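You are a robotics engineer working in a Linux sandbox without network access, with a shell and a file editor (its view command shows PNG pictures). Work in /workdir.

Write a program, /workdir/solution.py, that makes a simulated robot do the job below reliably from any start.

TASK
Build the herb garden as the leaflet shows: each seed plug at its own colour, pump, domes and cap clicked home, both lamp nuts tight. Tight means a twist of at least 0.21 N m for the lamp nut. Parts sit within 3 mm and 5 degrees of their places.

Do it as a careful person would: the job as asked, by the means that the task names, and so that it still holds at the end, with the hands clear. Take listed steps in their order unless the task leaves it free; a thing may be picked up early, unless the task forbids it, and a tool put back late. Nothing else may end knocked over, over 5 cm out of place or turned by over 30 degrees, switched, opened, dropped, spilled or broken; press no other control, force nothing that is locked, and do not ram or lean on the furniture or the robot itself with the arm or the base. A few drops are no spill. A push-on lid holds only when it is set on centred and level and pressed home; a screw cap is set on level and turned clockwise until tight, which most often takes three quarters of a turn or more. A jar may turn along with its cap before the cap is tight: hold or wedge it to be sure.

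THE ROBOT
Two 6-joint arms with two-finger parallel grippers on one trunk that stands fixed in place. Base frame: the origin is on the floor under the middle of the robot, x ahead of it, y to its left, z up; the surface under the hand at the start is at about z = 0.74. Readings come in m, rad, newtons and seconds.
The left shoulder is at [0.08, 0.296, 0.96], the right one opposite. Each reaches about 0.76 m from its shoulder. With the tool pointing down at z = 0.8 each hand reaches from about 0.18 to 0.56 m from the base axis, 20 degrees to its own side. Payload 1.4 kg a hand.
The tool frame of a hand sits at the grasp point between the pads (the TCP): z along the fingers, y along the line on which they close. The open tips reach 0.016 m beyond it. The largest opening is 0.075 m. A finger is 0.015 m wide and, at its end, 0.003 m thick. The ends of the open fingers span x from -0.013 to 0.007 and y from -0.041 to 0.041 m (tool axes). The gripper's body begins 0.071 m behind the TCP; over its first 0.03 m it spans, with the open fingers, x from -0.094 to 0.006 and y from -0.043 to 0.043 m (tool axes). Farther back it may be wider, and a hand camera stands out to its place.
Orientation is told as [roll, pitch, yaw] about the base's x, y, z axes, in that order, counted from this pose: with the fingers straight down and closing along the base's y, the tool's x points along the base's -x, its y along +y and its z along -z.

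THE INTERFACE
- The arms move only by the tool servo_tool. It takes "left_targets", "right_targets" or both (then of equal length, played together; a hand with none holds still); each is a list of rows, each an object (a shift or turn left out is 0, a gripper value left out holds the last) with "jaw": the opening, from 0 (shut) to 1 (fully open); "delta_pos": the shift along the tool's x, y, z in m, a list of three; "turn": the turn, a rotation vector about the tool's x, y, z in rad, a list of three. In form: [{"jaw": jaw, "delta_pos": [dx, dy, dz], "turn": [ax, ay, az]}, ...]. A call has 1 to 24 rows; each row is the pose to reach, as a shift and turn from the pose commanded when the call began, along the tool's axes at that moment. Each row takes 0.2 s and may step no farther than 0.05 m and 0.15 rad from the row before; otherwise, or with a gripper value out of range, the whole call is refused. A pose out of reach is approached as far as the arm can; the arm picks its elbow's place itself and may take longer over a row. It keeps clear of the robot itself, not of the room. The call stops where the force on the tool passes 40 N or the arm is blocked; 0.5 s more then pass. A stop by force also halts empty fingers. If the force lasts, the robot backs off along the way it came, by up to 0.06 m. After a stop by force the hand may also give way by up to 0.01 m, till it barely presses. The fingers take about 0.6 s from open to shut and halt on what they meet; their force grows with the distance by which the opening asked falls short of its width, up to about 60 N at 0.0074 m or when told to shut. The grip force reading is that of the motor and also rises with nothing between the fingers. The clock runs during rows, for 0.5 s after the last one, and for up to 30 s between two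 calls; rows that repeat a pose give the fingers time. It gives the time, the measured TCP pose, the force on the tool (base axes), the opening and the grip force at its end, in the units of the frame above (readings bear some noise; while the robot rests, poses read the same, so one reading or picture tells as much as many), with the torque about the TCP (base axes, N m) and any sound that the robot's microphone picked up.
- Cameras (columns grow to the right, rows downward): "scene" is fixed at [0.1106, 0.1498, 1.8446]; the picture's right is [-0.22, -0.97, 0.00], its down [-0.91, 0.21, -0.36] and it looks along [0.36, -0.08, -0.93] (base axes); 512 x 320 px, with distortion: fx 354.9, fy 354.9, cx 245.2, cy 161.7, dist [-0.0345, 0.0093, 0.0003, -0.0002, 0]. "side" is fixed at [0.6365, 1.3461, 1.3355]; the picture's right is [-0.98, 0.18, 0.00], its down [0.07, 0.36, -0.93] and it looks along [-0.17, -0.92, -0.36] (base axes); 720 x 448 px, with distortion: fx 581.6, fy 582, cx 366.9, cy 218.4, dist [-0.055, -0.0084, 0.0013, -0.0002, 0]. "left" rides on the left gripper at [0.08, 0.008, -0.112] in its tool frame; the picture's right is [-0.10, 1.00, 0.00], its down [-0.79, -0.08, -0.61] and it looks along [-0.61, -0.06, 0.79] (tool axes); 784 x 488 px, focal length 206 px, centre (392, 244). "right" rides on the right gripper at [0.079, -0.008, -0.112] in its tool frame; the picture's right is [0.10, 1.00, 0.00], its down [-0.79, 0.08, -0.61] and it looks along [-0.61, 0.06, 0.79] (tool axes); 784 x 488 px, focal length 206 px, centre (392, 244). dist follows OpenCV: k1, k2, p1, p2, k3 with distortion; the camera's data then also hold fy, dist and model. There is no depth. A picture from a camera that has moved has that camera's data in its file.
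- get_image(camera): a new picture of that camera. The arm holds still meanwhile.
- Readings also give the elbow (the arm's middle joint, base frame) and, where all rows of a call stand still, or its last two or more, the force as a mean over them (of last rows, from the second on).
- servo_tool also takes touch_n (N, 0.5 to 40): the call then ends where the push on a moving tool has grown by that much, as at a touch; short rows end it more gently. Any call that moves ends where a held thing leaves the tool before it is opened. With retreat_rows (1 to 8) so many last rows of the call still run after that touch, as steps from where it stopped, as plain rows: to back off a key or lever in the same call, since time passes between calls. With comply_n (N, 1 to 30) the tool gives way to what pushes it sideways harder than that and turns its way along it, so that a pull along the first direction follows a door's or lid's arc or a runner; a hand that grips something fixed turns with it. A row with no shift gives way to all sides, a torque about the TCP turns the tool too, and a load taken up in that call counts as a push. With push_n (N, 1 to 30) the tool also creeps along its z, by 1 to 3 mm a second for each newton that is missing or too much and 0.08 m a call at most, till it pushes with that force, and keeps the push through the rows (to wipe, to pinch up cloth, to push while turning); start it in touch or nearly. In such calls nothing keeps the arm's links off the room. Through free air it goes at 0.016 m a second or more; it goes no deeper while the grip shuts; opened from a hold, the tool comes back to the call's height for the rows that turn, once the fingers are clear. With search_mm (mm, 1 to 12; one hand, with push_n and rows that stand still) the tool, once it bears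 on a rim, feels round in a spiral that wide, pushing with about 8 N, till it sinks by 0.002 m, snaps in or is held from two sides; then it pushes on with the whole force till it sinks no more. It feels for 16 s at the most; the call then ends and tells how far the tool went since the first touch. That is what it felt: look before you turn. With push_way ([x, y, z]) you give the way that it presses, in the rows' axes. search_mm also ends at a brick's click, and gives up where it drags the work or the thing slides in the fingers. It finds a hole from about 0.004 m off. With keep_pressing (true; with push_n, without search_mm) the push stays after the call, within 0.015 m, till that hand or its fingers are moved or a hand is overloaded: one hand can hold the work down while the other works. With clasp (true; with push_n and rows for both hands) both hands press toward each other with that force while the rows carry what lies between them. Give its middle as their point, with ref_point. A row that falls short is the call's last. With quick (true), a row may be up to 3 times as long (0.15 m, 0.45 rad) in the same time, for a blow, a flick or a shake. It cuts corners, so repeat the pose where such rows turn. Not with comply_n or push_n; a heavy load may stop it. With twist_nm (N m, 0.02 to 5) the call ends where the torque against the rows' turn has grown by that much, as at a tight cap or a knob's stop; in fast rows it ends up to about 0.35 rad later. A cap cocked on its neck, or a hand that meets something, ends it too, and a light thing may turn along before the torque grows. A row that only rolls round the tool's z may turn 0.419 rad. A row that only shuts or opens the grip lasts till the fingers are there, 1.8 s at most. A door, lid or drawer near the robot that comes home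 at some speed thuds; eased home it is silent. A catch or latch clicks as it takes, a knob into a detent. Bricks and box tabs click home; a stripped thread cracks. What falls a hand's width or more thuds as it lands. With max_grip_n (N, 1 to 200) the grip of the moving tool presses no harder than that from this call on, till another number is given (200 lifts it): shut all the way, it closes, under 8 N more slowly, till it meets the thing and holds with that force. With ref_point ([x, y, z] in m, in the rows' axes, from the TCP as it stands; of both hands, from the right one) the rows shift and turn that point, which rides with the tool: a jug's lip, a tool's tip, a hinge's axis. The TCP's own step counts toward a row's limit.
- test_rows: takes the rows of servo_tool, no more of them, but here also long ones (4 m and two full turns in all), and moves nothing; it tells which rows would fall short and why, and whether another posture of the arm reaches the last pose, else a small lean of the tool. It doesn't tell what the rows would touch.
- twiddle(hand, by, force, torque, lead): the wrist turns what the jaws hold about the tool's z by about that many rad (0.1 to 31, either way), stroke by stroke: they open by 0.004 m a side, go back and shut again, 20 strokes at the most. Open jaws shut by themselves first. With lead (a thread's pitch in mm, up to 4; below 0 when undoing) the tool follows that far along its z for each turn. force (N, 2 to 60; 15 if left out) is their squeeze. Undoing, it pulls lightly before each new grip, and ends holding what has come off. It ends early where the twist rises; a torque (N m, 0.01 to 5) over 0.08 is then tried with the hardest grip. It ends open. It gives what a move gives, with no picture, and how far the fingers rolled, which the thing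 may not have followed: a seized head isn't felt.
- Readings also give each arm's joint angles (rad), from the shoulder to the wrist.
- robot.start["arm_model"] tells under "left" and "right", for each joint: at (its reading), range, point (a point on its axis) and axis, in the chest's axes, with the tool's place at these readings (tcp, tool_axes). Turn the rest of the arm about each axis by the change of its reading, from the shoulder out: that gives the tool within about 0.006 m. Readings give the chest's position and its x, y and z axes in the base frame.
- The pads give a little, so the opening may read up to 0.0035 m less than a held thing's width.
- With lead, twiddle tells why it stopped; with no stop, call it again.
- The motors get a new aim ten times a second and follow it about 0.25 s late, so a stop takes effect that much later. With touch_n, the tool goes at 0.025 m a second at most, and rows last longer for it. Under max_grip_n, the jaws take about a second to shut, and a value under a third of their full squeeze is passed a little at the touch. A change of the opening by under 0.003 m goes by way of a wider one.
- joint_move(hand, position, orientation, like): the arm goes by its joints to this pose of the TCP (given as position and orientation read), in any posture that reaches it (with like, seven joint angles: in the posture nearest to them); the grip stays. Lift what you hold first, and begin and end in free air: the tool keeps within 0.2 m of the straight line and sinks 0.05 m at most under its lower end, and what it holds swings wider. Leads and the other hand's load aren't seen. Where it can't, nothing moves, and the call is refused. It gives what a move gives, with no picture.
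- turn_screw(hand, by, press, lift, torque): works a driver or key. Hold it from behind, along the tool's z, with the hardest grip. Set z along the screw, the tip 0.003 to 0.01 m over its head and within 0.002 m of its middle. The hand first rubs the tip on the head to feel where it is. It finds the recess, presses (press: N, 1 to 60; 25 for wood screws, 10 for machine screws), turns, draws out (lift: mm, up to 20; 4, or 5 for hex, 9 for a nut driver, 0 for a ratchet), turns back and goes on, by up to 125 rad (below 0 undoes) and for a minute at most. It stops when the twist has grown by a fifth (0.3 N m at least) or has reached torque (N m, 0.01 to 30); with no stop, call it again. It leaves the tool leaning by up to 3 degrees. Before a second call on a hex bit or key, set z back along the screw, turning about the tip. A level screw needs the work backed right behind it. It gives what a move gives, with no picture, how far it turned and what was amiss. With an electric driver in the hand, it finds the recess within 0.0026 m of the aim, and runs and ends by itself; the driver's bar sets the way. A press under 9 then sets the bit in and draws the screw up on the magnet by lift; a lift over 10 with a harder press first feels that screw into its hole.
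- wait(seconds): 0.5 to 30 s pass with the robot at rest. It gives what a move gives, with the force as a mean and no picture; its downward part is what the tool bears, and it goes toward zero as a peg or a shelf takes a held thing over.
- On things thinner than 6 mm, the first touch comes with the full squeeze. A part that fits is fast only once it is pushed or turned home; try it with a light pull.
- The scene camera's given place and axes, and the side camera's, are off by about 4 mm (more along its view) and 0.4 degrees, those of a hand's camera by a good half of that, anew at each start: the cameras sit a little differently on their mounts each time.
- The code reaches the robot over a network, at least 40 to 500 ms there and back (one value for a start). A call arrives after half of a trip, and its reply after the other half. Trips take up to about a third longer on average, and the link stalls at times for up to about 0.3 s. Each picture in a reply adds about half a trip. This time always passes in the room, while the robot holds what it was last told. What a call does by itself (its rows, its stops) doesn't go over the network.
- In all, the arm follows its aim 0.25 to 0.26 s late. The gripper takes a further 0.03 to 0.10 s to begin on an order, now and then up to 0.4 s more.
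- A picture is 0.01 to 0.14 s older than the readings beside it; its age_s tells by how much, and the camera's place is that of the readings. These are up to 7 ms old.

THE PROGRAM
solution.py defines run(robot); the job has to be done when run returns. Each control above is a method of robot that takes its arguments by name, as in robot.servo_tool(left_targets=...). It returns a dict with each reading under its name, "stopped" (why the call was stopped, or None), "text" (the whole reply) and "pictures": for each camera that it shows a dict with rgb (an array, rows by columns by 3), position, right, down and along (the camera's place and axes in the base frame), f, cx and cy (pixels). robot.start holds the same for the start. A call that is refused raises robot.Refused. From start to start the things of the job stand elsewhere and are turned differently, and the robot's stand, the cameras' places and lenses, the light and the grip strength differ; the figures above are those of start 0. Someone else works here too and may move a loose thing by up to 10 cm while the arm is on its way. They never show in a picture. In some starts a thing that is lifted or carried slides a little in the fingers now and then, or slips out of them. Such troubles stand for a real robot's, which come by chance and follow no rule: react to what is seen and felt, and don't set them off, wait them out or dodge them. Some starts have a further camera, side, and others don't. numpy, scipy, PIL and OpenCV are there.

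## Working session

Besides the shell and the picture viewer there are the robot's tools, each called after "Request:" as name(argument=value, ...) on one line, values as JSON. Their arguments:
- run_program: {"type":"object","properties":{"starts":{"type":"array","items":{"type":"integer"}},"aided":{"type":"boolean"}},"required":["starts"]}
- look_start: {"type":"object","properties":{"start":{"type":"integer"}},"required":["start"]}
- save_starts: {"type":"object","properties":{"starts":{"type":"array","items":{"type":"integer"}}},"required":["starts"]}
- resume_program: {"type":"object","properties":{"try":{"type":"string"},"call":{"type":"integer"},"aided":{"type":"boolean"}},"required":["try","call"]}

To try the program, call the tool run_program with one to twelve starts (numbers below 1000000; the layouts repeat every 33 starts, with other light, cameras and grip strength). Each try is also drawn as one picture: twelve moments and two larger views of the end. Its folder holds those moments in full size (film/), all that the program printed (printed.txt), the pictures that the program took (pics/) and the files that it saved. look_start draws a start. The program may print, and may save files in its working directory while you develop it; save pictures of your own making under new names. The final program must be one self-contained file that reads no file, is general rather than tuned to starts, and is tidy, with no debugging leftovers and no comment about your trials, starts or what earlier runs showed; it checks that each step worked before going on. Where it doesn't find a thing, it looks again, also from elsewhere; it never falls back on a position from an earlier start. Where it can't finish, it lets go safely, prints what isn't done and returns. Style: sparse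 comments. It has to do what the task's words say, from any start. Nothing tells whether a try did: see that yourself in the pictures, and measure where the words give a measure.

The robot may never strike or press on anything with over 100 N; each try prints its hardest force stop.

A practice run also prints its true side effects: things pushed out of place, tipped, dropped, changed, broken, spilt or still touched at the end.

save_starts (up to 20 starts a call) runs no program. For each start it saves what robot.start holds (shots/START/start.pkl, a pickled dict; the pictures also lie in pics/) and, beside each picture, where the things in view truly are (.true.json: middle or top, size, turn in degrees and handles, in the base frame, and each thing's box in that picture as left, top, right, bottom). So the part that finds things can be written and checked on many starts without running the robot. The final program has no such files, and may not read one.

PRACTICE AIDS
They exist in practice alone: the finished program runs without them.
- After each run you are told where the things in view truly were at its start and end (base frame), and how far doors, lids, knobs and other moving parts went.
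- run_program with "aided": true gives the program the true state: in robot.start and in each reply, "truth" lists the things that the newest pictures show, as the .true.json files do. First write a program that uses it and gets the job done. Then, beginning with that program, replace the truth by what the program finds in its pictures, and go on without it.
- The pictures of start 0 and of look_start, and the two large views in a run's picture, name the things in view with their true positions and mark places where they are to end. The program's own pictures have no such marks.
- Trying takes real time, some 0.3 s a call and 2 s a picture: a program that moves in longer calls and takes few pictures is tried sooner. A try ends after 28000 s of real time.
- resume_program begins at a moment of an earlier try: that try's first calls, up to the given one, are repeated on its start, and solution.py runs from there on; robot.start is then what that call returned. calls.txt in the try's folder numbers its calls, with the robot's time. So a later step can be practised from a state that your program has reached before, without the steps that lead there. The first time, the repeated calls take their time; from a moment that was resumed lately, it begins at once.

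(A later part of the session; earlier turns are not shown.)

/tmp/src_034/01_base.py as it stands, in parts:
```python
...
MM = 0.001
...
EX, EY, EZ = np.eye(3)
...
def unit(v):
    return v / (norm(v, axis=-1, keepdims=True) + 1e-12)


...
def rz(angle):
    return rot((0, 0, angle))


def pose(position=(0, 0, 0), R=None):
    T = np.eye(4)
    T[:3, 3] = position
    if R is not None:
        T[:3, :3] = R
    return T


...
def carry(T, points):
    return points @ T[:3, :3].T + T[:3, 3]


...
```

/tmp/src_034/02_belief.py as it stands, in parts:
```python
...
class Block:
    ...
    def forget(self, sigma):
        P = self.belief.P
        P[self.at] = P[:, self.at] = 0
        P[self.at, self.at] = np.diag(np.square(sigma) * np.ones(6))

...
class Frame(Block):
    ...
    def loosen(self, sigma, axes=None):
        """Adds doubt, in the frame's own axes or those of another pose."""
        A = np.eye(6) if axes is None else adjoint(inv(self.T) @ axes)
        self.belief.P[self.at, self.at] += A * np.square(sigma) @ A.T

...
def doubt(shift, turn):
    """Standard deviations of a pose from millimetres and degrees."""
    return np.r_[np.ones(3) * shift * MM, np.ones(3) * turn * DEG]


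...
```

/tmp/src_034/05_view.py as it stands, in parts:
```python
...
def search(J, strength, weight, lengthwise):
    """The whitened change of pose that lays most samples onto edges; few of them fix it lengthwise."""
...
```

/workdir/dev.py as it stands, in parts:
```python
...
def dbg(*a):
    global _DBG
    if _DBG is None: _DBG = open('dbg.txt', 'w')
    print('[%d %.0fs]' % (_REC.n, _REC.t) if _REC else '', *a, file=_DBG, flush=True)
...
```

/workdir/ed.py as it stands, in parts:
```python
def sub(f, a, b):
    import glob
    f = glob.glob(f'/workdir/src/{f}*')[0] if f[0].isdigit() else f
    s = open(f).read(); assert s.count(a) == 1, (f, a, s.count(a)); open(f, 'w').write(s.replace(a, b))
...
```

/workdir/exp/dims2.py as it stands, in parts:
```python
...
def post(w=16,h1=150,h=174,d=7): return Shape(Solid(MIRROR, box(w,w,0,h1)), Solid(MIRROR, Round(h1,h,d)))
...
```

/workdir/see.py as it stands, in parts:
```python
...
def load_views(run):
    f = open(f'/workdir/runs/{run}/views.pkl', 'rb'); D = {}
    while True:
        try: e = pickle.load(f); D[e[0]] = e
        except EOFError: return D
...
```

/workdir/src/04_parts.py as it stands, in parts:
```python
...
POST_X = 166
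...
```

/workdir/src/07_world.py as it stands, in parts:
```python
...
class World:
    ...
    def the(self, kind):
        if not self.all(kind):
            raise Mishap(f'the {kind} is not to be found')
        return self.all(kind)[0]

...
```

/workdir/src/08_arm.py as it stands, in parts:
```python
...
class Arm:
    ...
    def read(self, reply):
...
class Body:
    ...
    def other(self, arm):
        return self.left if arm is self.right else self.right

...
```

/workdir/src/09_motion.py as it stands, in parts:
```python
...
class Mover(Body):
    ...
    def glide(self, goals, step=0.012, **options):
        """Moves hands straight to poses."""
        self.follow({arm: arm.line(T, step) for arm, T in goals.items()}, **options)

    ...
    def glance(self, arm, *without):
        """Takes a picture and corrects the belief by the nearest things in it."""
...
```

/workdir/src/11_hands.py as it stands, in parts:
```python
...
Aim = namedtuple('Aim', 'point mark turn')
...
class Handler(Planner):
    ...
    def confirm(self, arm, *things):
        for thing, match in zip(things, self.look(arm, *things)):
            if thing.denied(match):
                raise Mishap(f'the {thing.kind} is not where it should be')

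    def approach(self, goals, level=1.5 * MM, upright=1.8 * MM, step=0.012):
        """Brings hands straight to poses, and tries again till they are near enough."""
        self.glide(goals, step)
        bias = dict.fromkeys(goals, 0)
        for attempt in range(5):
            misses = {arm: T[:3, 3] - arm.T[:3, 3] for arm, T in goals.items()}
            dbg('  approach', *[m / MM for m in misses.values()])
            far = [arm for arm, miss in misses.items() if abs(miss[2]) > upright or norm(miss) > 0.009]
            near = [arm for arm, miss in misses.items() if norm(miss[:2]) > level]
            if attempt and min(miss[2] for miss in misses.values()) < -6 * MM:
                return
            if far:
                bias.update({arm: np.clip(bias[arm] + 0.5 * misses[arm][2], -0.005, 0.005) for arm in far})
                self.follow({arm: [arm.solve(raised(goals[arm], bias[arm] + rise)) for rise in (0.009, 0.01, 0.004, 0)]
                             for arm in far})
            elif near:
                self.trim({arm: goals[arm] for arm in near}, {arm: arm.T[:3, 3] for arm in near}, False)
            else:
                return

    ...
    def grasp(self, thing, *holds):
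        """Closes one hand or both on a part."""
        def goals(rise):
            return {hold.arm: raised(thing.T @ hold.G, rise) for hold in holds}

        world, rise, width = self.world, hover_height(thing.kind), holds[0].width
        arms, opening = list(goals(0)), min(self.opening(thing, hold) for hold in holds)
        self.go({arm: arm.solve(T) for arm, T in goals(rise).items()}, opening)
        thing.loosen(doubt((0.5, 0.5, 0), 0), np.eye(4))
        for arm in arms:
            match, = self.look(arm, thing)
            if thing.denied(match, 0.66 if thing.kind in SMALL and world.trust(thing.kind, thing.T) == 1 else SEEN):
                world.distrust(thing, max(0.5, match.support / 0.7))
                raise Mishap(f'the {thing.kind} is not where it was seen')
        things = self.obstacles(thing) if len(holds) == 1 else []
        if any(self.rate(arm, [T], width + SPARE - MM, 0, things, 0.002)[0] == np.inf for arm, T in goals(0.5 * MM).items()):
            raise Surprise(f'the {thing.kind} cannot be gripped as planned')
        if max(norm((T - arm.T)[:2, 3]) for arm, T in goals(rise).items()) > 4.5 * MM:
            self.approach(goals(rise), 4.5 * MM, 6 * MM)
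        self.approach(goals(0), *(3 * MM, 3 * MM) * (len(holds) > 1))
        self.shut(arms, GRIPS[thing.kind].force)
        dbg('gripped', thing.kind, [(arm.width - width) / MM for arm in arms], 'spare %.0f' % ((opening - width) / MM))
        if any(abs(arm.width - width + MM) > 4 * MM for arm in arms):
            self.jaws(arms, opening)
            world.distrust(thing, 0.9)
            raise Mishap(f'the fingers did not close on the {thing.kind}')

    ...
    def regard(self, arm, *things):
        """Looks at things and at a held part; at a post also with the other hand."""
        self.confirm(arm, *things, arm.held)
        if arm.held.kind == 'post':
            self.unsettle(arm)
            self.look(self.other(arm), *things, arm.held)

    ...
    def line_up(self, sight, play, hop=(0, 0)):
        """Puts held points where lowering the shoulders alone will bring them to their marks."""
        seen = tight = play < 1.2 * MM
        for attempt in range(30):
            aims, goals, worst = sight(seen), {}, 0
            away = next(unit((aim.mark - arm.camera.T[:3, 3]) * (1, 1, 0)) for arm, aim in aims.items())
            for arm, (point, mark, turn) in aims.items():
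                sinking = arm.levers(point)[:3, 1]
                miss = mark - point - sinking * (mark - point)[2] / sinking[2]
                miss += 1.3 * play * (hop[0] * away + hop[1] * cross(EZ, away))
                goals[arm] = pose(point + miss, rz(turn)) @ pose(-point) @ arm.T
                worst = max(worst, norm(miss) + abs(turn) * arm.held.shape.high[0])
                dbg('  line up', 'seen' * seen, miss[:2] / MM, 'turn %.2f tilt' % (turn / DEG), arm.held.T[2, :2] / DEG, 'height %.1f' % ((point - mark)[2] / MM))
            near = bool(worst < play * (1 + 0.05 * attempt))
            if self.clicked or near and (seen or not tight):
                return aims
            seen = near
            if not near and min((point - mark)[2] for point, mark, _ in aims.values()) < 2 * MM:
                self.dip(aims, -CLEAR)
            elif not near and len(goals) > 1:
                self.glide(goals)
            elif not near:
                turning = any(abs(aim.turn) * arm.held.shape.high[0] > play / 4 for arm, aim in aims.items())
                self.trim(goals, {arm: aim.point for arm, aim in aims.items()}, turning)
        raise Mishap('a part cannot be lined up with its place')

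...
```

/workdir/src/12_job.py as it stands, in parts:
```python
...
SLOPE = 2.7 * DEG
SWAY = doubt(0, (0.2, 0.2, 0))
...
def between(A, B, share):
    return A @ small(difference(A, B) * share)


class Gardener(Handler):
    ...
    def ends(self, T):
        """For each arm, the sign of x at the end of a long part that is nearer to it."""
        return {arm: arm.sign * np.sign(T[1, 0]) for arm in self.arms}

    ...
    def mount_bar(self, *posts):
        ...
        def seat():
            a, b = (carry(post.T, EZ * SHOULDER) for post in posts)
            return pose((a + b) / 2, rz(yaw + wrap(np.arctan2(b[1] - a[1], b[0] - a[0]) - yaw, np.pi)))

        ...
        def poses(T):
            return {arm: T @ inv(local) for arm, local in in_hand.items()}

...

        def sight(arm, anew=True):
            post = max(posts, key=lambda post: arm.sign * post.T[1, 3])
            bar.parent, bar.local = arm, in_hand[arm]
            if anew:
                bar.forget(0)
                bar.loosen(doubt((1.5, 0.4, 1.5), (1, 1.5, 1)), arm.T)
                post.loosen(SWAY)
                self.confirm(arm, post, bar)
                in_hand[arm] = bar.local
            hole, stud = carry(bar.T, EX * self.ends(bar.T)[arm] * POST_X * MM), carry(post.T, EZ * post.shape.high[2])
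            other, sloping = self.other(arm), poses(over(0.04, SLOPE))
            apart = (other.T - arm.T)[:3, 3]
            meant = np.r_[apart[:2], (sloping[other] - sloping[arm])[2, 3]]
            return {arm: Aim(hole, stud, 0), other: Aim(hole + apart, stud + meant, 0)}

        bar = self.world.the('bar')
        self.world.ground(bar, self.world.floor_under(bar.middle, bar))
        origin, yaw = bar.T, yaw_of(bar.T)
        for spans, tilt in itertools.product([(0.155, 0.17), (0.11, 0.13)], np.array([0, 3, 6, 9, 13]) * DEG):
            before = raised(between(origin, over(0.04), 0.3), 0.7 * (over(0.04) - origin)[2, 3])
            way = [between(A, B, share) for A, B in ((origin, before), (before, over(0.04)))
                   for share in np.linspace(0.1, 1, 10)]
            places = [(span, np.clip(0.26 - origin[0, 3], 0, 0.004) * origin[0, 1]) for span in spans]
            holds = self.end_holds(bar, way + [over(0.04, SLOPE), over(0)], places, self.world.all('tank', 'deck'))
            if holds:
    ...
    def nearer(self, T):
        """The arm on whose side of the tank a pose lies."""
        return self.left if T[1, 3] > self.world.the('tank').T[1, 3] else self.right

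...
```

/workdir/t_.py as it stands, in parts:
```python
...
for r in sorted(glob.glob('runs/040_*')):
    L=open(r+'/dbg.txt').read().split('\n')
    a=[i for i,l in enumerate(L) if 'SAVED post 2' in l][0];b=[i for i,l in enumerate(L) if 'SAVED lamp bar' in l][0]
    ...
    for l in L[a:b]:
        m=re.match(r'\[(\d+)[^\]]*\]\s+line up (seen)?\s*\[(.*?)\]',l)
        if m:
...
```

```bash
cd /workdir && cat > exp/gates.py <<'EOF'
"""gates.py GLOB KIND: line-ups and dips of every insertion of a kind"""
import glob,re,sys
for r in sorted(glob.glob('runs/'+sys.argv[1])):
    L=open(r+'/dbg.txt').read().split('\n');out=None;res=[]
    for l in L:
        if re.search(r'\] pick ',l): out=[] if l.split('pick ')[1].startswith(sys.argv[2]) else None;n=0
        if out is None: continue
        m=re.match(r'\[(\d+)[^\]]*\]\s+line up (seen)?\s*\[(.*?)\]',l)
        if m:
            n+=1
            if m[2]: out.append('*'+','.join('%.0f'%float(x) for x in m[3].split()))
        elif 'sunk' in l: out.append('S%.0f'%float(l.split()[-1]))
        elif 'sought' in l: out.append('sought')
        elif 'pressed' in l: out.append('P'+l.split()[-1][0])
        elif 'MISHAP' in l: out.append('MISHAP')
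        elif 'SAVED' in l: res.append(' '.join(out)+' (%d)'%n);out=None
    print(r[-3:],' | '.join(res).replace('-0','0'))
EOF
python exp/gates.py "040_*" dome; cat src/05_view.py | sed -n 95,200p; grep -n "def track" -A32 src/07_world.py
```

```text
320 S8 sought *-4,3 *0,0 S2 S2 *0,0 S2 S2 *-2,1 *-1,-1 S3 PF PF MISHAP sought S7 sought *-1,3 sought *-4,1 *0,0 S3 PF PF MISHAP sought S10 *3,-4 *-1,-1 *-1,1 *0,-1 S7 PT (32) | S8 *2,0 *-1,0 S6 PT (7) | S6 *4,2 *-1,0 S7 PT (4) | S8 *3,-1 *-1,-1 *0,-1 S5 PT (9)
321 S7 *8,-2 *0,1 S-1 S-1 *1,1 *1,0 S-2 S-1 *0,0 S-1 S-1 *-3,1 *0,0 S5 PT (13) | S5 *3,-3 *-2,0 *0,0 S5 PT (12) | S3 *4,1 *1,0 S8 PT (7) | S6 *3,2 *-1,1 *-1,0 S4 PT (9)
323 S6 *1,-2 *-1,-2 *-1,-1 *0,1 S4 PF PF MISHAP S3 *3,-2 *0,0 S6 PT (19) | S9 *3,3 *1,0 S4 PT (5) | S7 *3,2 *1,1 S9 PT (4) | S10 *2,4 *1,-1 *0,-1 S8 PT (11)
324 S6 *4,0 *0,0 S6 PT (8) | S9 *2,2 *0,1 *0,0 S8 PT (10) | S9 *1,-1 *-1,0 S4 PT (6) | sought S5 *4,-1 *0,1 S5 PT (11)
326 S8 *0,-1 *1,0 S8 PT (4) | S9 *0,0 S6 PT (2) | S6 *2,1 *1,-1 S6 PT (5) | S8 *-1,1 *-1,0 S7 PT (7)
327 S8 *-1,-1 *-2,0 *-1,0 *-2,-1 *0,0 S2 S2 *-1,0 *-1,-1 *0,0 S2 S2 *2,-1 *-1,1 *0,1 S2 S2 *-4,3 *0,0 S3 PF PF MISHAP S8 *-1,0 S8 PT (39) | S8 *0,1 S6 PT (2) | S9 *0,1 S6 PT (2) | S8 *1,0 *0,-2 *1,0 S6 PT (7)
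328 S7 *6,2 *-1,0 *-2,1 *-1,0 S6 PT (14) | S7 *2,2 *0,0 S5 PT (5) | S4 *2,-2 *1,-1 S4 PT (5) | S7 *1,2 *1,-1 *-1,-1 S3 PT (9)
329 S8 *0,0 S4 PT (2) | S6 *1,1 *-1,1 S7 PT (5) | S8 *3,2 *1,0 S5 PT (4) | S7 *4,1 *0,0 S6 PT (10)
330 S5 *8,-3 *1,0 S-2 S-1 *1,0 S-2 S7 PT (6) | S6 *3,-1 *1,-1 *0,0 S5 PT (9) | S10 *1,1 *0,0 S5 PT (5) | S7 *0,2 *-1,-1 *-1,0 S7 PT (6)
334 S9 *2,2 *0,-1 S-1 S0 *-1,-2 *0,0 S5 PT (16) | S8 *2,2 *-1,1 S4 PT (5) | S9 *2,1 *0,-1 S7 PT (6) | S8 *3,1 *-1,0 S-1 S-1 *-1,0 *-1,-1 *-1,-1 *0,1 S6 PT (14)
340 S7 *4,-1 *-1,0 *-2,-1 *-1,-1 S-1 S0 *1,0 S-1 S7 PT (15) | S9 *1,0 *-2,-2 *-1,-1 S9 PT (12) | S9 *1,1 *0,0 S5 PT (8) | S7 *2,1 *0,-1 S5 PT (9)
350 S8 *2,2 *0,0 S7 PT (6) | S7 *2,2 *-1,-1 *0,-1 *0,0 S5 PT (12) | S7 *3,4 *1,2 *0,0 S7 PT (9) | S6 *2,-1 *-1,0 S7 PT (6)
        contour = behind[1:3].max(0) > 0.01
        seen = ((behind[1:3].max(0) > -0.003) & ((owner == 0) | (behind > -0.02)).all(0) & (owner[1:3] == 0).any(0)
                & ~(crowded > 15 + 0.6 * norm(step, axis=1)) & (contour | (not shape.smooth)))
        self.index = np.flatnonzero(kept)[seen]
        self.samples, self.step = self.samples[self.index], step[seen]
        self.contrast = norm(self.step, axis=1)
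        shading = 0.1 * (norm(colour[1], axis=1) * contour)[seen]
        self.weight = np.clip(np.nan_to_num(self.contrast + shading, nan=60) / 80, 0.1, 1)

    def project(self, T):
        C = self.to_camera @ T
        points = carry(C, self.samples[:, :3])
        pixels = self.view.pixels(points)
        along = self.view.pixels(points + self.samples[:, 3:] @ C[:3, :3].T) - pixels
        return points, pixels, unit(along)[:, ::-1] * (1, -1), norm(along, axis=1)

    def sensitivity(self, T):
        """Pixels by which each sample moves across its edge for a small change of the pose."""
        points, _, normals, _ = self.project(T)
        slope = np.c_[normals, -(normals * points[:, :2]).sum(1) / points[:, 2]] * self.view.focal / points[:, 2:]
        slope = slope @ (self.to_camera @ T)[:3, :3]
        return np.c_[slope, cross(self.samples[:, :3], slope)]

    def peaks(self, T, reach):
        """Strength (0 to 1) and exact place of the picture's edges along each sample's normal."""
        _, pixels, normals, _ = self.project(T)
        offsets = np.arange(-reach - 2, reach + 3)
        track = pixels[:, None] + offsets[:, None] * normals[:, None]
        strip = sum(self.view.colours(track + side * normals[:, None, ::-1] * (1, -1)) for side in (-1, 0, 1))
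        slope = (strip[:, 2:] - strip[:, :-2]) @ VIVID / 6
        size, signed = norm(slope, axis=2), (slope @ unit(np.nan_to_num(self.step))[:, :, None])[..., 0]
        response = np.where((self.contrast > 50)[:, None], np.maximum(1.5 * signed - 0.5 * size, 0), size)
        before, here, after = response[:, :-2], response[:, 1:-1], response[:, 2:]
        floor = 3.2 + 0.04 * np.nan_to_num(self.contrast, nan=20)[:, None]
        strength = ((here > before) & (here >= after)) * here ** 3 / (here ** 3 + floor ** 3)
        return strength, offsets[2:-2] + np.clip((after - before) / (np.abs(4 * here - 2 * before - 2 * after) + 1e-6), -1, 1)


DRAWS = np.random.default_rng(1).normal(size=(1200, 6))


def search(J, strength, weight, lengthwise):
    """The whitened change of pose that lays most samples onto edges; few of them fix it lengthwise."""
    spread, reach = np.median(norm(J, axis=1)), strength.shape[1] // 2
    offsets, draws = np.arange(2 * reach + 1), DRAWS[:1200 if spread > 3 else 300]
    cloud = 1.3 * draws
    for scale in (0.25, 0.1, 0.04, 0.02):
        blur = max(0.8, scale * spread)
        table = np.minimum(strength @ np.exp(-((offsets - offsets[:, None]) / blur) ** 2 / 2), 1)
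        cells = np.clip(cloud @ J.T + reach + 0.5, 0, 2 * reach).astype(int) + np.arange(len(J)) * len(offsets)
        score = table.take(cells) @ weight / weight.sum() - 0.006 * (cloud ** 2).sum(1)
        best = cloud[np.argsort(-score)[:10]]
        cloud = np.tile(best, (30, 1)) + scale * DRAWS[-300:]
        cloud = np.vstack([cloud, best[0] + np.outer(np.linspace(-3, 3, 61), lengthwise)])
    return best[0]


def fit(views, T, shape, covariance, others):
    """Lays a shape onto the edges in the views, starting from an uncertain pose."""
    values, axes = np.linalg.eigh(covariance)
    L, z, drawn = axes * np.sqrt(np.maximum(values, 0)), np.zeros(6), None
    for stage in range(3):
        now = T @ small(L @ z)
        if drawn is None or np.abs(J @ (z - drawn)).mean() > 1:
            outlines = [Outline(view, now, shape, [p for p in view.robot() if p.shape is not shape] + others)
                        for view in views]
            outlines, drawn = [o for o in outlines if len(o.samples)], z
            if sum(o.weight.sum() for o in outlines) < 4:
                return Match(T)
        full = np.vstack([o.sensitivity(now) for o in outlines])
        J, weight = full @ L, np.concatenate([o.weight for o in outlines])
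        reach = int(np.clip(3 * norm(J, axis=1).max() + 1, 3, 45)) if stage == 0 else 3
        strength, place = map(np.vstack, zip(*[o.peaks(now, reach) for o in outlines]))
        if stage == 0:
            lengthwise = unit(np.linalg.pinv(L, 1e-6)[:, shape.levers.argmin()])
            z = search(J, strength, weight, lengthwise) if reach > 4 else z
            continue
        start = z
        for sigma in (1.3, 1.0, 0.8) if stage == 1 else (0.8, 0.7, 0.7):
            miss = place - (J @ (z - start))[:, None]
            share = strength * np.exp(-(miss / sigma) ** 2 / 2)
            share *= (weight / (0.2 + share.sum(1)) / 0.5 ** 2)[:, None]
            firmness, force = share.sum(1), (share * place).sum(1)
            z = start + np.linalg.solve(J.T * firmness @ J + np.eye(6), J.T @ force - start)
    support = (strength * np.exp(-(miss / 1.2) ** 2 / 2)).max(1) @ weight / weight.sum()
    # Bright faces seem to swell or shrink; that is solved for and dropped.
    full = np.c_[full, np.concatenate([np.tanh(np.nan_to_num(o.step).sum(1) / 100) for o in outlines])]
    H, b = full.T * firmness @ full, full.T @ force
    swell = H[:6, 6] / (H[6, 6] + 1 / 0.15 ** 2)
    information, pull = H[:6, :6] - np.outer(swell, H[6, :6]), b[:6] - swell * b[6]
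    return Match(T @ small(L @ z), support, weight.sum(), z @ z, information, pull + information @ L @ start)


def observe(view, T, jacobian, shape, others, least=SEEN):
    """Measures one shape in one view and, if it is there, corrects the belief."""
    belief = view.posture.belief
    J = adjoint(inv(T)) @ (jacobian - view.jacobian())
    jitter = 0.1 + 150 * norm(T[:3, 3] - view.T[:3, 3]) / view.focal
    noise = np.diag((jitter * shape.millimetre) ** 2)
    match = fit([view], T, shape, 2 * belief.spread(J) + noise, others)
    if match.surprise > SURPRISING:
        return match._replace(support=0)
    if match.support > least:
        damping = inv(np.eye(6) + match.information @ noise)
        belief.update(J, damping @ match.information, damping @ match.pull)
    return match
169:    def track(self, view, thing):
170-        """Measures a thing in a view, and seeks it close by if it is not quite where it was."""
171-        gain = 0.07 if thing.kind == 'post' else 0.14
172-        match = self.observe(view, thing, 0.95 - gain)
173-        if match.support > 0.95 - gain:
174-            return match
175-        if thing.parent in self.things:
176-            self.track(view, thing.parent)
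177-        elif thing.denied(match, 1):
178-            self.seek(view, thing, max(0.55, match.support + gain))
179-        return self.observe(view, thing)
180-
181-    def seek(self, view, thing, least):
182-        """Shifts a thing, as it can have slid on the table or between the pads, to where a view shows it."""
183-        held, shape = isinstance(thing.parent, Arm), thing.shape
184-        others, axes, free = self.scene(thing), pose(thing.middle), 1
185-        if hanging := held and thing.kind == 'post':
186-            x, y, _ = thing.parent.T[:3, 1]
187-            axes, free = pose(thing.parent.T[:3, 3], rz(np.arctan2(-x, y))), np.array([0.6, 0.06, 1, 0.1, 1.3, 0.1])
188-        sigmas = [doubt(s, min(12, 0.1 * s / shape.radius)) for s in (2, 4)]
189-        sigmas += [doubt((1, 1, s), 1) if held else doubt((s, s, 0.5), (0.3, 0.3, min(20, 0.06 * s / shape.radius)))
190-                   for s in (3, 8)]
191-        A = adjoint(inv(thing.T) @ axes) * free
192-        found = max((fit([view], thing.T, shape, A * sigma ** 2 @ A.T, others) for sigma in sigmas),
193-                    key=lambda found: found.support - (1 if held else 12) * abs((found.T - thing.T)[2, 3]))
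194-        if found.support > least:
195-            dbg('    sought', thing.kind, '%.2f %.2f' % (least, found.support), difference(thing.T, found.T) / doubt(1, 1))
196-            step = difference(thing.T, found.T)
197-            thing.nudge(step)
198-            sigma = np.minimum(np.repeat(norm(step.reshape(2, 3), axis=1), 3), 3 * shape.millimetre)
199-            thing.loosen(sigma * free, axes if hanging else None)
200-
201-    def add(self, kind, T, views):
```

```bash
cd /workdir && cat > t_.py <<'EOF'
from see import *
kind=sys.argv[1]
E=[]
for r in sorted(glob.glob('runs/040_*')+glob.glob('runs/035_*')):
    D=load_views(r[5:]);L=open(r+'/dbg.txt').read().split('\n');on=False
    for l in L:
        m=re.match(r'\[(\d+)',l)
        if not m: continue
        n=int(m[1])
        if '] pick ' in l: on=l.split('pick ')[1].startswith(kind);looks=[];ok=False;held=False
        if not on: continue
        if 'gripped' in l: held=True
        if ' look ' in l and held: looks.append(n)
        if 'pressed' in l: ok='True' in l
        if 'MISHAP' in l: on=False
        if re.search(r'\]\s+down ',l) and ok:
            down=np.array([float(x) for x in l.split('[')[-1].strip(' ]').split()])
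            loc=[]
            for k in looks:
                _,side,VT,P,w,bal,things=D[k]
                T=min((t for kk,t,_ in things if kk==kind),key=lambda t:norm(t[:3,3]-P[:3,3]))
                loc.append(inv(P)@T)
            e=[(P[:3,:3]@(x-loc[-1])[:3,3])/MM+down for x in loc]
            ax=unit(P[:3,0]*(1,1,0));ay=unit(P[:3,1]*(1,1,0))
            e=[np.array([v@ax,v@ay,v[2]]) for v in e]
            E.append(np.r_[e[0],e[1],e[min(2,len(e)-1)],e[-1]]);on=False
E=np.array(E);np.set_printoptions(precision=2,suppress=True,linewidth=200)
print(len(E));print(E.mean(0).reshape(4,3));print(E.std(0).reshape(4,3))
EOF
timeout 200 python t_.py dome; timeout 200 python t_.py cap; timeout 200 python t_.py pump; python exp/gates.py "040_*" pump; python exp/gates.py "040_*" post
```

```text
93
[[ 1.02 -0.04 -0.82]
 [ 1.17 -0.04 -0.76]
 [ 1.09 -0.05 -0.78]
 [ 1.03 -0.05 -0.82]]
[[0.76 0.94 0.77]
 [0.67 0.94 0.74]
 [0.69 0.94 0.91]
 [0.68 0.94 0.84]]
24
[[ 0.02 -0.35 -2.54]
 [ 0.56 -0.33 -2.43]
 [ 0.64 -0.34 -2.36]
 [ 0.61 -0.34 -2.43]]
[[0.55 0.74 1.14]
 [0.62 0.77 0.9 ]
 [0.59 0.78 0.96]
 [0.62 0.77 1.  ]]
24
[[-0.6  -0.26 -0.99]
 [-0.84 -0.3  -1.23]
 [-0.82 -0.31 -1.22]
 [-0.69 -0.36 -1.13]]
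[[0.63 0.67 0.45]
 [0.64 0.68 0.48]
 [0.68 0.68 0.46]
 [0.63 0.7  0.49]]
320 S10 *2,-2 *0,0 S4 PT (9)
321 S6 *4,-2 *0,0 S2 S8 PT (10)
323 sought S9 *0,-4 *-1,1 *0,0 S3 PT (8)
324 sought S8 *2,1 *0,1 S1 S2 *0,1 *-1,0 S2 PT (14)
326 S8 *1,-1 *-1,0 S6 PT (4)
327 S6 *2,-1 *1,0 S1 S1 *3,0 *1,0 S2 S6 PT (15)
328 S3 *3,-1 *0,0 S3 PT (10)
329 S9 *2,-3 *-2,0 *0,-1 *0,1 S2 S7 PT (16)
330 S6 *3,0 *-1,0 S3 PT (8)
334 S6 *2,2 *0,0 S3 PT (4)
340 S9 *3,-3 *0,0 S2 S6 PT (6)
350 S7 *2,2 *0,0 S5 PT (8)
320 *0,-1 *0,0 S7 PF (5) | *-2,-1 *0,-2 *-1,0 S7 PF (19)
321 *1,-1 *0,1 *0,0 S5 PF (8) | *-1,-1 *0,-1 *0,-1 S5 PF (12)
323 *2,0 *0,-1 *0,-1 *0,-1 S6 PF (14) | *0,-2 *0,-1 S6 PF (14)
324 sought *-1,-1 *0,2 *0,0 S6 PF (9) | *0,-1 *1,1 *-1,0 S5 PF (13)
326 *-1,0 sought sought *-1,0 *0,1 S6 PF (9) | *1,-1 *1,0 *-1,-1 *0,-1 S6 PF (10)
327 *-1,-1 *1,-1 *0,0 S7 PF (13) | *-3,0 *-1,-1 *1,1 *-1,-1 *0,0 S7 PF (19)
328 *2,-1 *1,-1 *0,0 S5 PF (8) | *1,0 *0,0 S4 PF (4)
329 *-2,-2 *0,1 *1,1 S6 PF (13) | *1,1 *0,-2 *1,-1 S7 PF (19)
330 *2,-1 *1,0 S4 PF (10) | *0,-1 *0,0 S6 PF (4)
334 *1,0 *1,0 *-1,1 *-1,-1 *1,0 S5 PF (14) | *-1,0 *-1,-1 *0,0 S7 PF (19)
340 *-3,1 *0,-2 *0,-1 S7 PF (14) | *-2,0 *0,-1 *0,-2 *-1,0 S6 PF (20)
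350 *3,0 *-1,-1 *0,0 S8 PF (8) | *1,1 *0,0 S6 PF (9)
```

```bash
cd /workdir && cat exp/slips.py; timeout 250 python exp/slips.py 2>&1 | tail -40; cat dev.py 2>/dev/null || cat src/dev.py
```

```text
import sys,glob,re,pickle
import numpy as np
for d in sorted(sum((glob.glob('/workdir/runs/'+g) for g in sys.argv[1:]),[])):
    try: L=open(d+'/dbg.txt').read().splitlines()
    except: continue
    R=[];f=open(d+'/log.pkl','rb')
    try:
        while 1:R.append(pickle.load(f))
    except EOFError: pass
    n=0;out=[];last=None
    for l in L:
        m=re.match(r'\[(\d+) (\d+)s\] (.*)',l)
        if not m: continue
        c,t,s=int(m[1]),int(m[2]),m[3].strip()
        if s.startswith('SAVED nut 2'): break
        if s.startswith('gripped'): n+=1;last=(s.split()[1],t,c);hand=''
        if s.startswith('in hand'): hand=re.sub(r'\s+',' ',s[8:30])
        if 'held thing left' in s:
            side='left' if '(left' in s else 'right'
            out.append(f"#{n} {last[0]} call {c} +{t-last[1]}s at {np.round(R[c][2][side+'_position'],2)} {'thud'*('thud' in s)} {hand}")
    print(d.split('/')[-1],'grips',n,*out,sep=' | ')


# ---- development harness
import pickle, time, sys, traceback
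np.set_printoptions(precision=3, suppress=True, linewidth=170)
class Recorder:
    def __init__(s, robot):
        s._r = robot; s.start = robot.start; s.Refused = robot.Refused; s._f = open('log.pkl', 'wb'); s.n = 0; s.t = 0
        s._put('start', {}, robot.start)
    def _put(s, name, kw, r):
        r = dict(r); r['pictures'] = {k: {a: b for a, b in v.items() if a != 'rgb'} for k, v in (r.get('pictures') or {}).items()}
        s.t = r.get('time_s', s.t)
        pickle.dump((name, kw, r), s._f); s._f.flush()
    def __getattr__(s, name):
        f = getattr(s._r, name)
        def call(**kw):
            if s.t > _CAP: raise RuntimeError('sim time cap')
            r = f(**kw); s.n += 1; s._put(name, kw, r); return r
        return call
_REC = None
_CAP = 2600
_DBG = None
def dbg(*a):
    global _DBG
    if _DBG is None: _DBG = open('dbg.txt', 'w')
    print('[%d %.0fs]' % (_REC.n, _REC.t) if _REC else '', *a, file=_DBG, flush=True)
def dbg2(*a): pass
def dbg_reply(r):
    extra = [l for l in r['text'].splitlines() if not l.startswith(('time_s', 'left_', 'right_', 'chest', 'left joints', 'right joints', 'stops so far'))]
    if extra: dbg('    >>', ' | '.join(extra)[:300])
def dbg_route(slack, n):
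    if slack < 0 or n > 25: dbg("tight route", slack, n)
def dbg_trim(arm, step): pass
_MARKS = []
def dbg_mark(mark, match): _MARKS.append((mark, match))
def dbg_view(G, view, things, matches):
    marks, matches = [m[0] for m in _MARKS[-4:]], [m[1] for m in _MARKS[-4:]] + matches; _MARKS.clear()
    dbg('    look', view.arm.side[0], *['%s %.2f/%d/%d' % (t.kind.upper() if t in things else t.kind[:4], m.support, m.amount, m.surprise) for t, m in zip(marks + list(things), matches)])
    pickle.dump((_REC.n, view.arm.side, view.T, view.posture.T, view.arm.width, view.arm.balance, [(t.kind, t.T, t in things) for t in G.world.things]), _VIEWS); _VIEWS.flush()
def dbg_tour(G, views): dbg('TOUR missing', [k for k in KINDS if G.world.missing(k)])
def dbg_save(G, name):
    robot, G.robot = G.robot, None
    open(f'state_{name}.pkl', 'wb').write(dumps(G)); G.robot = robot; dbg('SAVED', name)
_run = globals().get('run')
def run(robot):
    global _REC, _VIEWS
    _VIEWS = open('views.pkl', 'wb')
    _REC = Recorder(robot)
    try: (globals().get('main') or _run)(_REC)
    except Exception: dbg(traceback.format_exc()); print(traceback.format_exc()[-150:])
    dbg('cpu', time.process_time())
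```

```bash
cd /workdir && timeout 250 python exp/slips.py "022_*" "026_*" "029_*" "034_*" "035_*" "040_*" 2>&1 | grep '#' | cut -c1-260; sed -n 1,168p src/07_world.py | sed -n 88,168p; sed -n 201,371p src/07_world.py
```

```text
022_start37 | grips | 10 | #10 nut call 577 +215s at [ 0.43 -0.19  0.96]  [-0.109 -0.034 -1.913 
022_start72 | grips | 15 | #7 deck call 136 +2s at [0.55 0.29 0.8 ]  
026_start173 | grips | 13 | #2 pump call 44 +4s at [0.27 0.09 0.82]  [ 1.037 -0.009 -0.044 
029_start198 | grips | 11 | #7 pump call 115 +5s at [0.48 0.28 0.87]  [ 0.238 0.068 -1.64 
029_start200 | grips | 15 | #8 deck call 137 +6s at [0.46 0.17 0.88] thud [-1.337 0.122 -1.683 
029_start202 | grips | 14 | #4 nut call 84 +4s at [ 0.39 -0.37  0.89]  [ 4.075 0.127 -6.787  | #11 bar call 291 +4s at [ 0.31 -0.24  0.81]  
029_start236 | grips | 22 | #7 deck call 147 +5s at [0.44 0.23 0.89]  [-0.052 0.279 0.884 
034_start271 | grips | 15 | #8 deck call 266 +4s at [0.6 0.2 0.9] thud [-0.3 0.072 -0.799  | #13 basket call 380 +7s at [ 0.46 -0.13  0.89]  [-2.346 0.016 0.951  | #15 basket call 568 +5s at [ 0.5  -0.19  0.92]  [-1.107 0.112 0.267 
034_start289 | grips | 31 | #6 pump call 136 +4s at [ 0.38 -0.04  0.89]  [ 1.183 0.057 0.533 
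040_start324 | grips | 31 | #4 pump call 120 +4s at [0.34 0.02 0.81]  [ 1.017 0.035 -0.319 
        best = scores.max(0)
        while best.max() > 0.1:
            row, column = np.unravel_index(best.argmax(), best.shape)
            place = self.corner + np.array([column, row]) * self.cell
            dbg2(kind, place, best.max())
            yield best.max(), pose((*place, floor), rz(yaws[scores[:, row, column].argmax()])) @ rest
            cv2.circle(best, (int(column), int(row)), int(0.022 / self.cell), 0, -1)


LEVELS = {'bar': 15.8, 'deck': 4.6, 'basket': 37, 'dome': 24, 'cap': 15, 'nut': 10, 'pump': 24,
          **dict.fromkeys(HERBS, 54)}
# What falls comes to lie on the table, on the rack or the bar, or on the tank.
FLOORS = (0, 0.02, 0.07)


def best_views(views, T, shape, others, number):
    def amount(view):
        return Outline(view, T, shape, view.robot() + others).weight.sum() if view.shows(T, shape) else 0
    return sorted(views, key=amount)[:-number - 1:-1]


def likeness(views, T, shape, others, solids=None):
    """How well the views show a shape's own colours where it would be seen."""
    corners = np.vstack([s.body.corners for s in solids or shape.solids])
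    points = carry(T, corners.min(0) + np.ptp(corners, axis=0) * (0.5 + 0.45 * np.tanh(DRAWS[:120, :3])))
    marks = [0]
    for view in views:
        eye, pixels = view.T[:3, 3], view.pixels(carry(inv(view.T), points))
        _, colour, owner = cast([Posed(T, shape)] + view.robot() + others, eye, unit(points - eye))
        seen = (owner == 0) & view.contains(pixels)
        marks.extend(np.nan_to_num(resemblance(view.colours(pixels[None])[0], colour)[seen], nan=0.8))
    return np.mean(marks)


class Thing(Frame):
    def __init__(self, belief, kind, T, sigma, parent=None):
        super().__init__(belief, T, sigma, parent)
        self.kind, self.shape = kind, SHAPES[kind]

    @property
    def middle(self):
        return carry(self.T, self.shape.centre)

    def denied(self, match, least=SEEN):
        """Whether a view that ought to show it does not."""
        return match.amount > 10 + 1000 * self.shape.radius ** 2 and match.support < least


class World:
    """The things on the table, as far as they are known."""

    def __init__(self, belief, views):
        self.belief = belief
        self.things, self.changed = [], False
        self.lost, self.misgivings, self.expected = set(), [], None
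        slices = Slices(views, np.array([(0.1, -0.9), (1.1, 0.9)]), 5 * MM)
        wood = np.argwhere(cv2.medianBlur(slices.at(TABLE, WOOD), 5) > 0.6)[:, ::-1]
        self.bounds = slices.corner + slices.cell * np.percentile(wood, (0.3, 99.7), axis=0)
        slab = box(*(self.bounds[1] - self.bounds[0]) / MM, -30, -15)
        self.backdrop = Posed(pose((*self.bounds.mean(0), TABLE)), Shape(Solid(WOOD, slab)))

    def all(self, *kinds):
        return [thing for thing in self.things if thing.kind in kinds]

    def the(self, kind):
        if not self.all(kind):
            raise Mishap(f'the {kind} is not to be found')
        return self.all(kind)[0]

    def scene(self, *without):
        return [Posed(thing.T, thing.shape) for thing in self.things if thing not in without] + [self.backdrop]

    def missing(self, kind):
        return max(0, COUNTS.get(kind, 1) - len(self.all(kind)))

    def observe(self, view, thing, least=SEEN):
        match = observe(view, thing.T, thing.jacobian(), thing.shape, self.scene(thing), least)
        if match.surprise > SURPRISING:
            thing.loosen(0.7 * thing.shape.millimetre)
        return match

    def add(self, kind, T, views):
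        shape = SHAPES[kind]
        views = best_views(views, T, shape, self.scene(), 10 if shape.radius > 0.1 else 4)
        sigma, base = np.minimum(doubt(2, (1, 1, 4 * (kind in SYMMETRY))), 1.2 * shape.millimetre), views[0].arm.model.base
        thing = Thing(self.belief, kind, inv(base.T) @ T, sigma, base)
        thing.attach(None)
        for view in views:
            self.observe(view, thing)
        self.things.append(thing)
        return thing

    def floor_under(self, point, *without):
        return max(TABLE, point[2] - cast(self.scene(*without), point, -EZ[None])[0][0])

    def ground(self, thing, floor):
        """Takes in that a part rests on a level floor."""
        T = levelled(thing.kind, thing.T)
        T = raised(T, floor - carry(T, thing.shape.corners)[:, 2].min())
        for slack in (1, 8)[:1 + (thing.shape.radius > 0.1)]:
            thing.loosen(slack * thing.shape.millimetre * (0, 0, 0.5, 1, 1, 0))
            if thing.pin(T, doubt((FREE, FREE, 0.2), (0.05, 0.05, FREE)), pose(thing.middle)):
                break

    def judge(self, kind, T, views, askew=0.3):
        """Refines a candidate and tells how well it explains the views."""
        shape, others = SHAPES[kind], self.scene()
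        views = best_views(views, T, shape, others, 5)
        A = adjoint(inv(T) @ pose(carry(T, shape.centre)))
        turn = (askew, askew, 0.3 / shape.radius * (kind in SYMMETRY or abs(T[2, 2]) < 0.99))
        for shift, slides in ((9, (0, -0.025, 0.025)), (3, [0]))[int(shape.radius < 0.1):]:
            covariance = A * doubt((shift, shift, max(1, askew / 2) if self.things else 6), turn) ** 2 @ A.T
            match = max((fit(views, T @ pose(EX * slide), shape, covariance, others) for slide in slides),
                        key=lambda match: match.support)
            T = match.T
        alike = likeness(views, T, shape, others) * (kind not in HERBS or self.herb_at(views, T) == kind)
        dbg2('   ', kind, match.T[:3, 3], 'support %.2f alike %.2f amount %d' % (match.support, alike, match.amount))
        return match.support * alike * match.amount / (match.amount + 3 + 2500 * shape.radius ** 2), match.T

    def has_room(self, T, shape):
        points = carry(T, shape.centre + 0.7 * (shape.points - shape.centre))
        for thing in self.things:
            local = carry(inv(thing.T), points)
            behind = (local[:, 0] > -0.015) & (np.abs(local[:, 1]) < thing.shape.high[1] + 0.01)
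            if (behind if thing.kind == 'leaflet' else thing.shape.distance(local) < 0).mean() > 0.15:
                return False
        return True

    def distrust(self, thing, factor):
        self.misgivings.append((thing.kind, thing.T, factor))

    def trust(self, kind, T):
        """Less than 1 where such a thing was believed to be, but did not prove to be so."""
        return np.prod([factor for other, P, factor in self.misgivings
                        if other == kind and norm((P - T)[:3, 3]) < 0.015 and abs(tilt_of(P) - tilt_of(T)) < 0.5])

    def detect(self, views, kinds, least=0.33, tipped=(), heights=(0,)):
        """Adds the missing things of these kinds that the views show at heights over the table."""
        screens = [Posed(t.T, t.shape) for t in self.all('tank', 'leaflet')]
        judged = []
        for kind, height in itertools.product(filter(self.missing, kinds), heights):
            if height and kind not in self.lost:
                continue
            shape, wanted = SHAPES[kind], self.missing(kind)
            slices = Slices(views, self.bounds + [[-0.05], [0.03]], (5 if shape.radius > 0.14 else 2.5) * MM, screens * (height < 0.05))
            for R in [np.eye(3)] + TIPPED.get(kind, []) * (kind in tipped):
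                free = (c for c in slices.candidates(kind, resting(kind, R), TABLE + height) if self.has_room(c[1], shape))
                sure = 0
                for contrast, T in itertools.islice(free, wanted + (4 if kind in SMALL else 12)):
                    if shape.radius < 0.1:
                        T = raised(T, self.floor_under(carry(T, shape.centre)) - TABLE - height)
                    score, T = self.judge(kind, T, views)
                    score *= self.trust(kind, T) * {'rack': 3 * contrast, 'post': min(1, 2.5 * contrast)}.get(kind, 1)
                    dbg2('      score', score)
                    judged.append((score, T, kind, height))
                    sure += score > 0.52
                    if sure == wanted:
                        break
        for score, T, kind, height in sorted(judged, key=lambda entry: -entry[0]):
            shape = SHAPES[kind]
            if score > least and self.missing(kind) and self.has_room(T, shape):
                if kind == 'tank':
                    T = T @ pose(R=rz(np.pi * (T[0, 1] < 0)))
                    T = T @ pose(R=rz(np.pi * (likeness(views, T, shape, [], shape.solids[-1:]) < 0.2)))
                thing = self.add(kind, T, views)
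                self.ground(thing, TABLE + height if shape.radius > 0.1 else self.floor_under(thing.middle, thing))
                dbg('found', kind, T[:3, 3], '%.2f' % score, round(tilt_of(T) / DEG))

    def reconsider(self, thing, views):
        """Tries every way in which a part could lie against close views of it."""
        def merit(entry):
            score, T = entry
            sunk = floor - carry(T, thing.shape.corners)[:, 2].min()
            return score - 30 * max(0, sunk - 3 * MM) + 0.02 * (entry is judged[0]) + 0.03 * T[2, 2]

        kind, middle = thing.kind, thing.middle
        self.things.remove(thing)
        floor = self.floor_under(middle)
        starts = [pose((*middle[:2], floor), rz(yaw * DEG)) @ resting(kind, R) for R in rests(kind)
                  for yaw in range(0, SYMMETRY.get(kind, 1) if abs(R[2, 2]) > 0.99 else 360, 20)]
        starts += [pose(middle, rz(np.pi)) @ pose(-middle) @ thing.T]
        judged = [self.judge(kind, T, views, 4) for T in [thing.T] + starts]
        for _ in range(2):
            judged += [self.judge(kind, T, views, 10) for score, T in sorted(judged, key=merit)[-3:] if score < 0.55]
        score, T = max(judged, key=merit)
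        dbg('reconsidered', kind, 'was %.2f' % judged[0][0], [('%.2f' % s, P[:3, 2].round(1).tolist()) for s, P in sorted(judged, key=merit)[:-7:-1]])
        if score > (0.5 if kind == 'post' else 0.28):
            self.add(kind, T, views)
        else:
            self.distrust(thing, 0.5)

    def herb_at(self, views, T, *without):
        """The herb whose colour the head of a plug shows best."""
        return max(HERBS, key=lambda herb: likeness(views, T, SHAPES[herb], self.scene(*without), SHAPES[herb].solids[1:]))

    def find_leaflet(self, views, spots):
        """The leaflet is the leaning plane that holds most of the spots high over the table."""
        shape = SHAPES['leaflet']
        spots = spots[(np.abs(spots - (0.85, 0, 0.9)) < (0.2, 0.45, 0.07)).all(1)]
        feet = [(spots @ rz(yaw)) - np.outer(spots[:, 2] - TABLE, EX * 150 / 260) for yaw in np.arange(-20, 21) * DEG]
        k = np.argmin([np.median(np.abs(f[:, 0] - np.median(f[:, 0]))) for f in feet])
        x = np.median(feet[k][:, 0])
        y = np.percentile(feet[k][np.abs(feet[k][:, 0] - x) < 0.01, 1], (1, 99)).mean()
        T = pose(R=rz((k - 20) * DEG)) @ pose((x, y, TABLE))
        match = max((fit(views, T @ pose(EY * y), shape, np.diag(doubt((4, 10, 0), (0, 0, 1)) ** 2), self.scene())
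                     for y in (-0.04, -0.02, 0, 0.02, 0.04)), key=lambda match: match.support)
        dbg('leaflet', T[:3, 3], difference(T, match.T), match.support)
        self.things.append(Thing(self.belief, 'leaflet', match.T, 0))

    def survey(self, views, spots=None):
        for kind in ('deck', 'bar', 'tank'):
            self.detect(views, [kind])
        if self.missing('leaflet'):
            self.find_leaflet(views, spots)
        self.detect(views, ['rack'])
        if self.missing('holder'):
            self.detect(views, ['stand'], 0.45)
        for stand in self.all('stand'):
            self.things.remove(stand)
            self.things.append(Thing(self.belief, 'holder', np.eye(4), 0, stand))
            self.things.extend(Thing(self.belief, 'post', pose(at), doubt(0.4, (0.5, 0.5, 2)), stand) for at in STORED)
        self.detect(views, SMALL, 0.42, self.lost)
        self.detect(views, SMALL, 0.42, {*self.lost, *HERBS})
        self.detect(views, ['post'], 0.5, self.lost)
        self.detect(views, ['deck'], 0.4, heights=[0.069])
        self.detect(views, SMALL, 0.27, {*self.lost, *HERBS}, FLOORS)
        self.detect(views, [kind for kind in ('post', *SMALL) if kind in self.lost], 0.17, self.lost, FLOORS)

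    def lose(self, thing):
        self.things, self.changed = [other for other in self.things if other is not thing], True
        self.lost.add(thing.kind)

    def review(self, views):
        """Checks that the things are still where they were, and seeks those that are not."""
        for thing in self.all('tank', 'deck', 'bar', 'post', *SMALL):
            if thing.parent not in self.things:
                best = best_views(views, thing.T, thing.shape, self.scene(thing), 3)
                matches = [match for match in (self.track(view, thing) for view in best) if thing.denied(match, 1)]
                gone = matches and np.median([match.support for match in matches]) < SEEN
                doubtful = thing.shape.radius < 0.1 and self.trust(thing.kind, thing.T) < 1
                if (gone or doubtful) and not any(other.parent is thing for other in self.things):
                    dbg('gone', thing.kind)
                    self.lose(thing)
                elif thing.shape.radius > 0.1 and thing.T[2, 3] < TABLE + 0.01:
                    self.ground(thing, TABLE)
        if self.expected and self.missing(self.expected.kind):
            score, T = self.judge(self.expected.kind, self.expected.T, views)
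            dbg('in its seat?', score)
            if score > 0.45:
                self.add(self.expected.kind, T, views)
        self.survey(views)
        self.changed = False
```

```bash
cd /workdir && cat > e_.py <<'EOF'
from ed import *
sub('11', """        if max(norm((T - arm.T)[:2, 3]) for arm, T in goals(rise).items()) > 4.5 * MM:
            self.approach(goals(rise), 4.5 * MM, 6 * MM)
""", """        leeway = np.clip((opening - width) / 2 - 4.5 * MM, 2.5 * MM, 4.5 * MM)
        self.correct(goals(rise), leeway, 6 * MM)
""")
sub('11', '''    def approach(self, goals, level=1.5 * MM, upright=1.8 * MM, step=0.012):
        """Brings hands straight to poses, and tries again till they are near enough."""
        self.glide(goals, step)
        bias =''', '''    def approach(self, goals, level=1.5 * MM, upright=1.8 * MM, step=0.012):
        self.glide(goals, step)
        self.correct(goals, level, upright)

    def correct(self, goals, level, upright):
        """Nudges hands till they are near enough to their poses."""
        bias =''')
sub('11', """        self.approach(goals(0), *(3 * MM, 3 * MM) * (len(holds) > 1))""",
 """        self.approach(goals(0), *(3 * MM, 3 * MM, 0.006) * (len(holds) > 1))""")
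sub('11', """            if anew:
                self.regard(arm, seat.parent)
""", """            if anew and thing.kind == 'dome':
                self.glance(arm, thing, seat.parent)  # What shows through a dome would mislead.
            elif anew:
                self.regard(arm, seat.parent)
""")
sub('11', """        seen = tight = play < 1.2 * MM
        for attempt in range(30):""", """        seen = tight = play < 1.2 * MM
        pushes = dict.fromkeys(self.arms, 0)
        for attempt in range(30):""")
sub('11', """                goals[arm] = pose(point + miss, rz(turn)) @ pose(-point) @ arm.T
""", """                pushes[arm] = miss + 0.5 * pushes[arm] * (miss * pushes[arm] > 0) * (len(aims) > 1)
                goals[arm] = pose(point + pushes[arm], rz(turn)) @ pose(-point) @ arm.T
""")
sub('11', """play * (1 + 0.05 * attempt))""", """play * (1 + 0.05 * attempt * len(aims) ** 2))""")
between('12', """        def sight(arm, anew=True):""", """        bar = self.world.the('bar')
        self.world.ground""", """        def aim(arm):
            hole = carry(arm.T @ in_hand[arm], EX * self.ends(origin)[arm] * POST_X * MM)
            return Aim(hole, carry(own[arm].T, EZ * own[arm].shape.high[2]), 0)

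        def sight(arm, anew=True):
            bar.parent, bar.local = arm, in_hand[arm]
            if anew:
                bar.forget(0)
                bar.loosen(doubt((1.5, 0.4, 1.5), (1, 1.5, 1)), arm.T)
                own[arm].loosen(SWAY)
                self.confirm(arm, own[arm], bar)
                in_hand[arm] = bar.local
            near, far = aim(arm), aim(self.other(arm))
            far.mark[1:] = (far.point + near.mark - near.point)[1], near.mark[2] + SLOPE * (far.point - near.point)[1]
            return {arm: near, self.other(arm): far}

        own = {self.nearer(post.T): post for post in posts}
""")
EOF
cat ed.py; python e_.py; sed -n '/def mount_bar/,/self.grasp(bar/p' src/12_job.py
```

```text
def sub(f, a, b):
    import glob
    f = glob.glob(f'/workdir/src/{f}*')[0] if f[0].isdigit() else f
    s = open(f).read(); assert s.count(a) == 1, (f, a, s.count(a)); open(f, 'w').write(s.replace(a, b))
def between(f, a, b, new):
    """replaces from the start of a up to (not including) b; b=None: to the end"""
    import glob
    f = glob.glob(f'/workdir/src/{f}*')[0] if f[0].isdigit() else f
    s = open(f).read(); assert s.count(a) == 1, (f, a, s.count(a)); i = s.index(a); j = s.index(b, i + 1) if b else len(s)
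    open(f, 'w').write(s[:i] + new + s[j:])
    def mount_bar(self, *posts):
        """Lays the bar over one stud and then the other, with a hand at each of its holes."""
        def seat():
            a, b = (carry(post.T, EZ * SHOULDER) for post in posts)
            return pose((a + b) / 2, rz(yaw + wrap(np.arctan2(b[1] - a[1], b[0] - a[0]) - yaw, np.pi)))

        def over(height, slope=0.0):
            T = raised(seat(), height)
            return pose(T[:3, 3], rx(slope) @ ry(-tilt * (0.3 + 0.7 * height / 0.04)) @ T[:3, :3])

        def poses(T):
            return {arm: T @ inv(local) for arm, local in in_hand.items()}

        def bring(way):
            self.follow({arm: [arm.solve(poses(T)[arm]) for T in way] for arm in self.arms})

        def aim(arm):
            hole = carry(arm.T @ in_hand[arm], EX * self.ends(origin)[arm] * POST_X * MM)
            return Aim(hole, carry(own[arm].T, EZ * own[arm].shape.high[2]), 0)

        def sight(arm, anew=True):
            bar.parent, bar.local = arm, in_hand[arm]
            if anew:
                bar.forget(0)
                bar.loosen(doubt((1.5, 0.4, 1.5), (1, 1.5, 1)), arm.T)
                own[arm].loosen(SWAY)
                self.confirm(arm, own[arm], bar)
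                in_hand[arm] = bar.local
            near, far = aim(arm), aim(self.other(arm))
            far.mark[1:] = (far.point + near.mark - near.point)[1], near.mark[2] + SLOPE * (far.point - near.point)[1]
            return {arm: near, self.other(arm): far}

        own = {self.nearer(post.T): post for post in posts}
        bar = self.world.the('bar')
        self.world.ground(bar, self.world.floor_under(bar.middle, bar))
        origin, yaw = bar.T, yaw_of(bar.T)
        for spans, tilt in itertools.product([(0.155, 0.17), (0.11, 0.13)], np.array([0, 3, 6, 9, 13]) * DEG):
            before = raised(between(origin, over(0.04), 0.3), 0.7 * (over(0.04) - origin)[2, 3])
            way = [between(A, B, share) for A, B in ((origin, before), (before, over(0.04)))
                   for share in np.linspace(0.1, 1, 10)]
            places = [(span, np.clip(0.26 - origin[0, 3], 0, 0.004) * origin[0, 1]) for span in spans]
            holds = self.end_holds(bar, way + [over(0.04, SLOPE), over(0)], places, self.world.all('tank', 'deck'))
            if holds:
                break
        else:
            raise Mishap('the bar cannot be lifted over the posts')
        dbg('tilt', tilt / DEG, [hold.G[:2, 3] for hold in holds])
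        self.grasp(bar, *holds)
```

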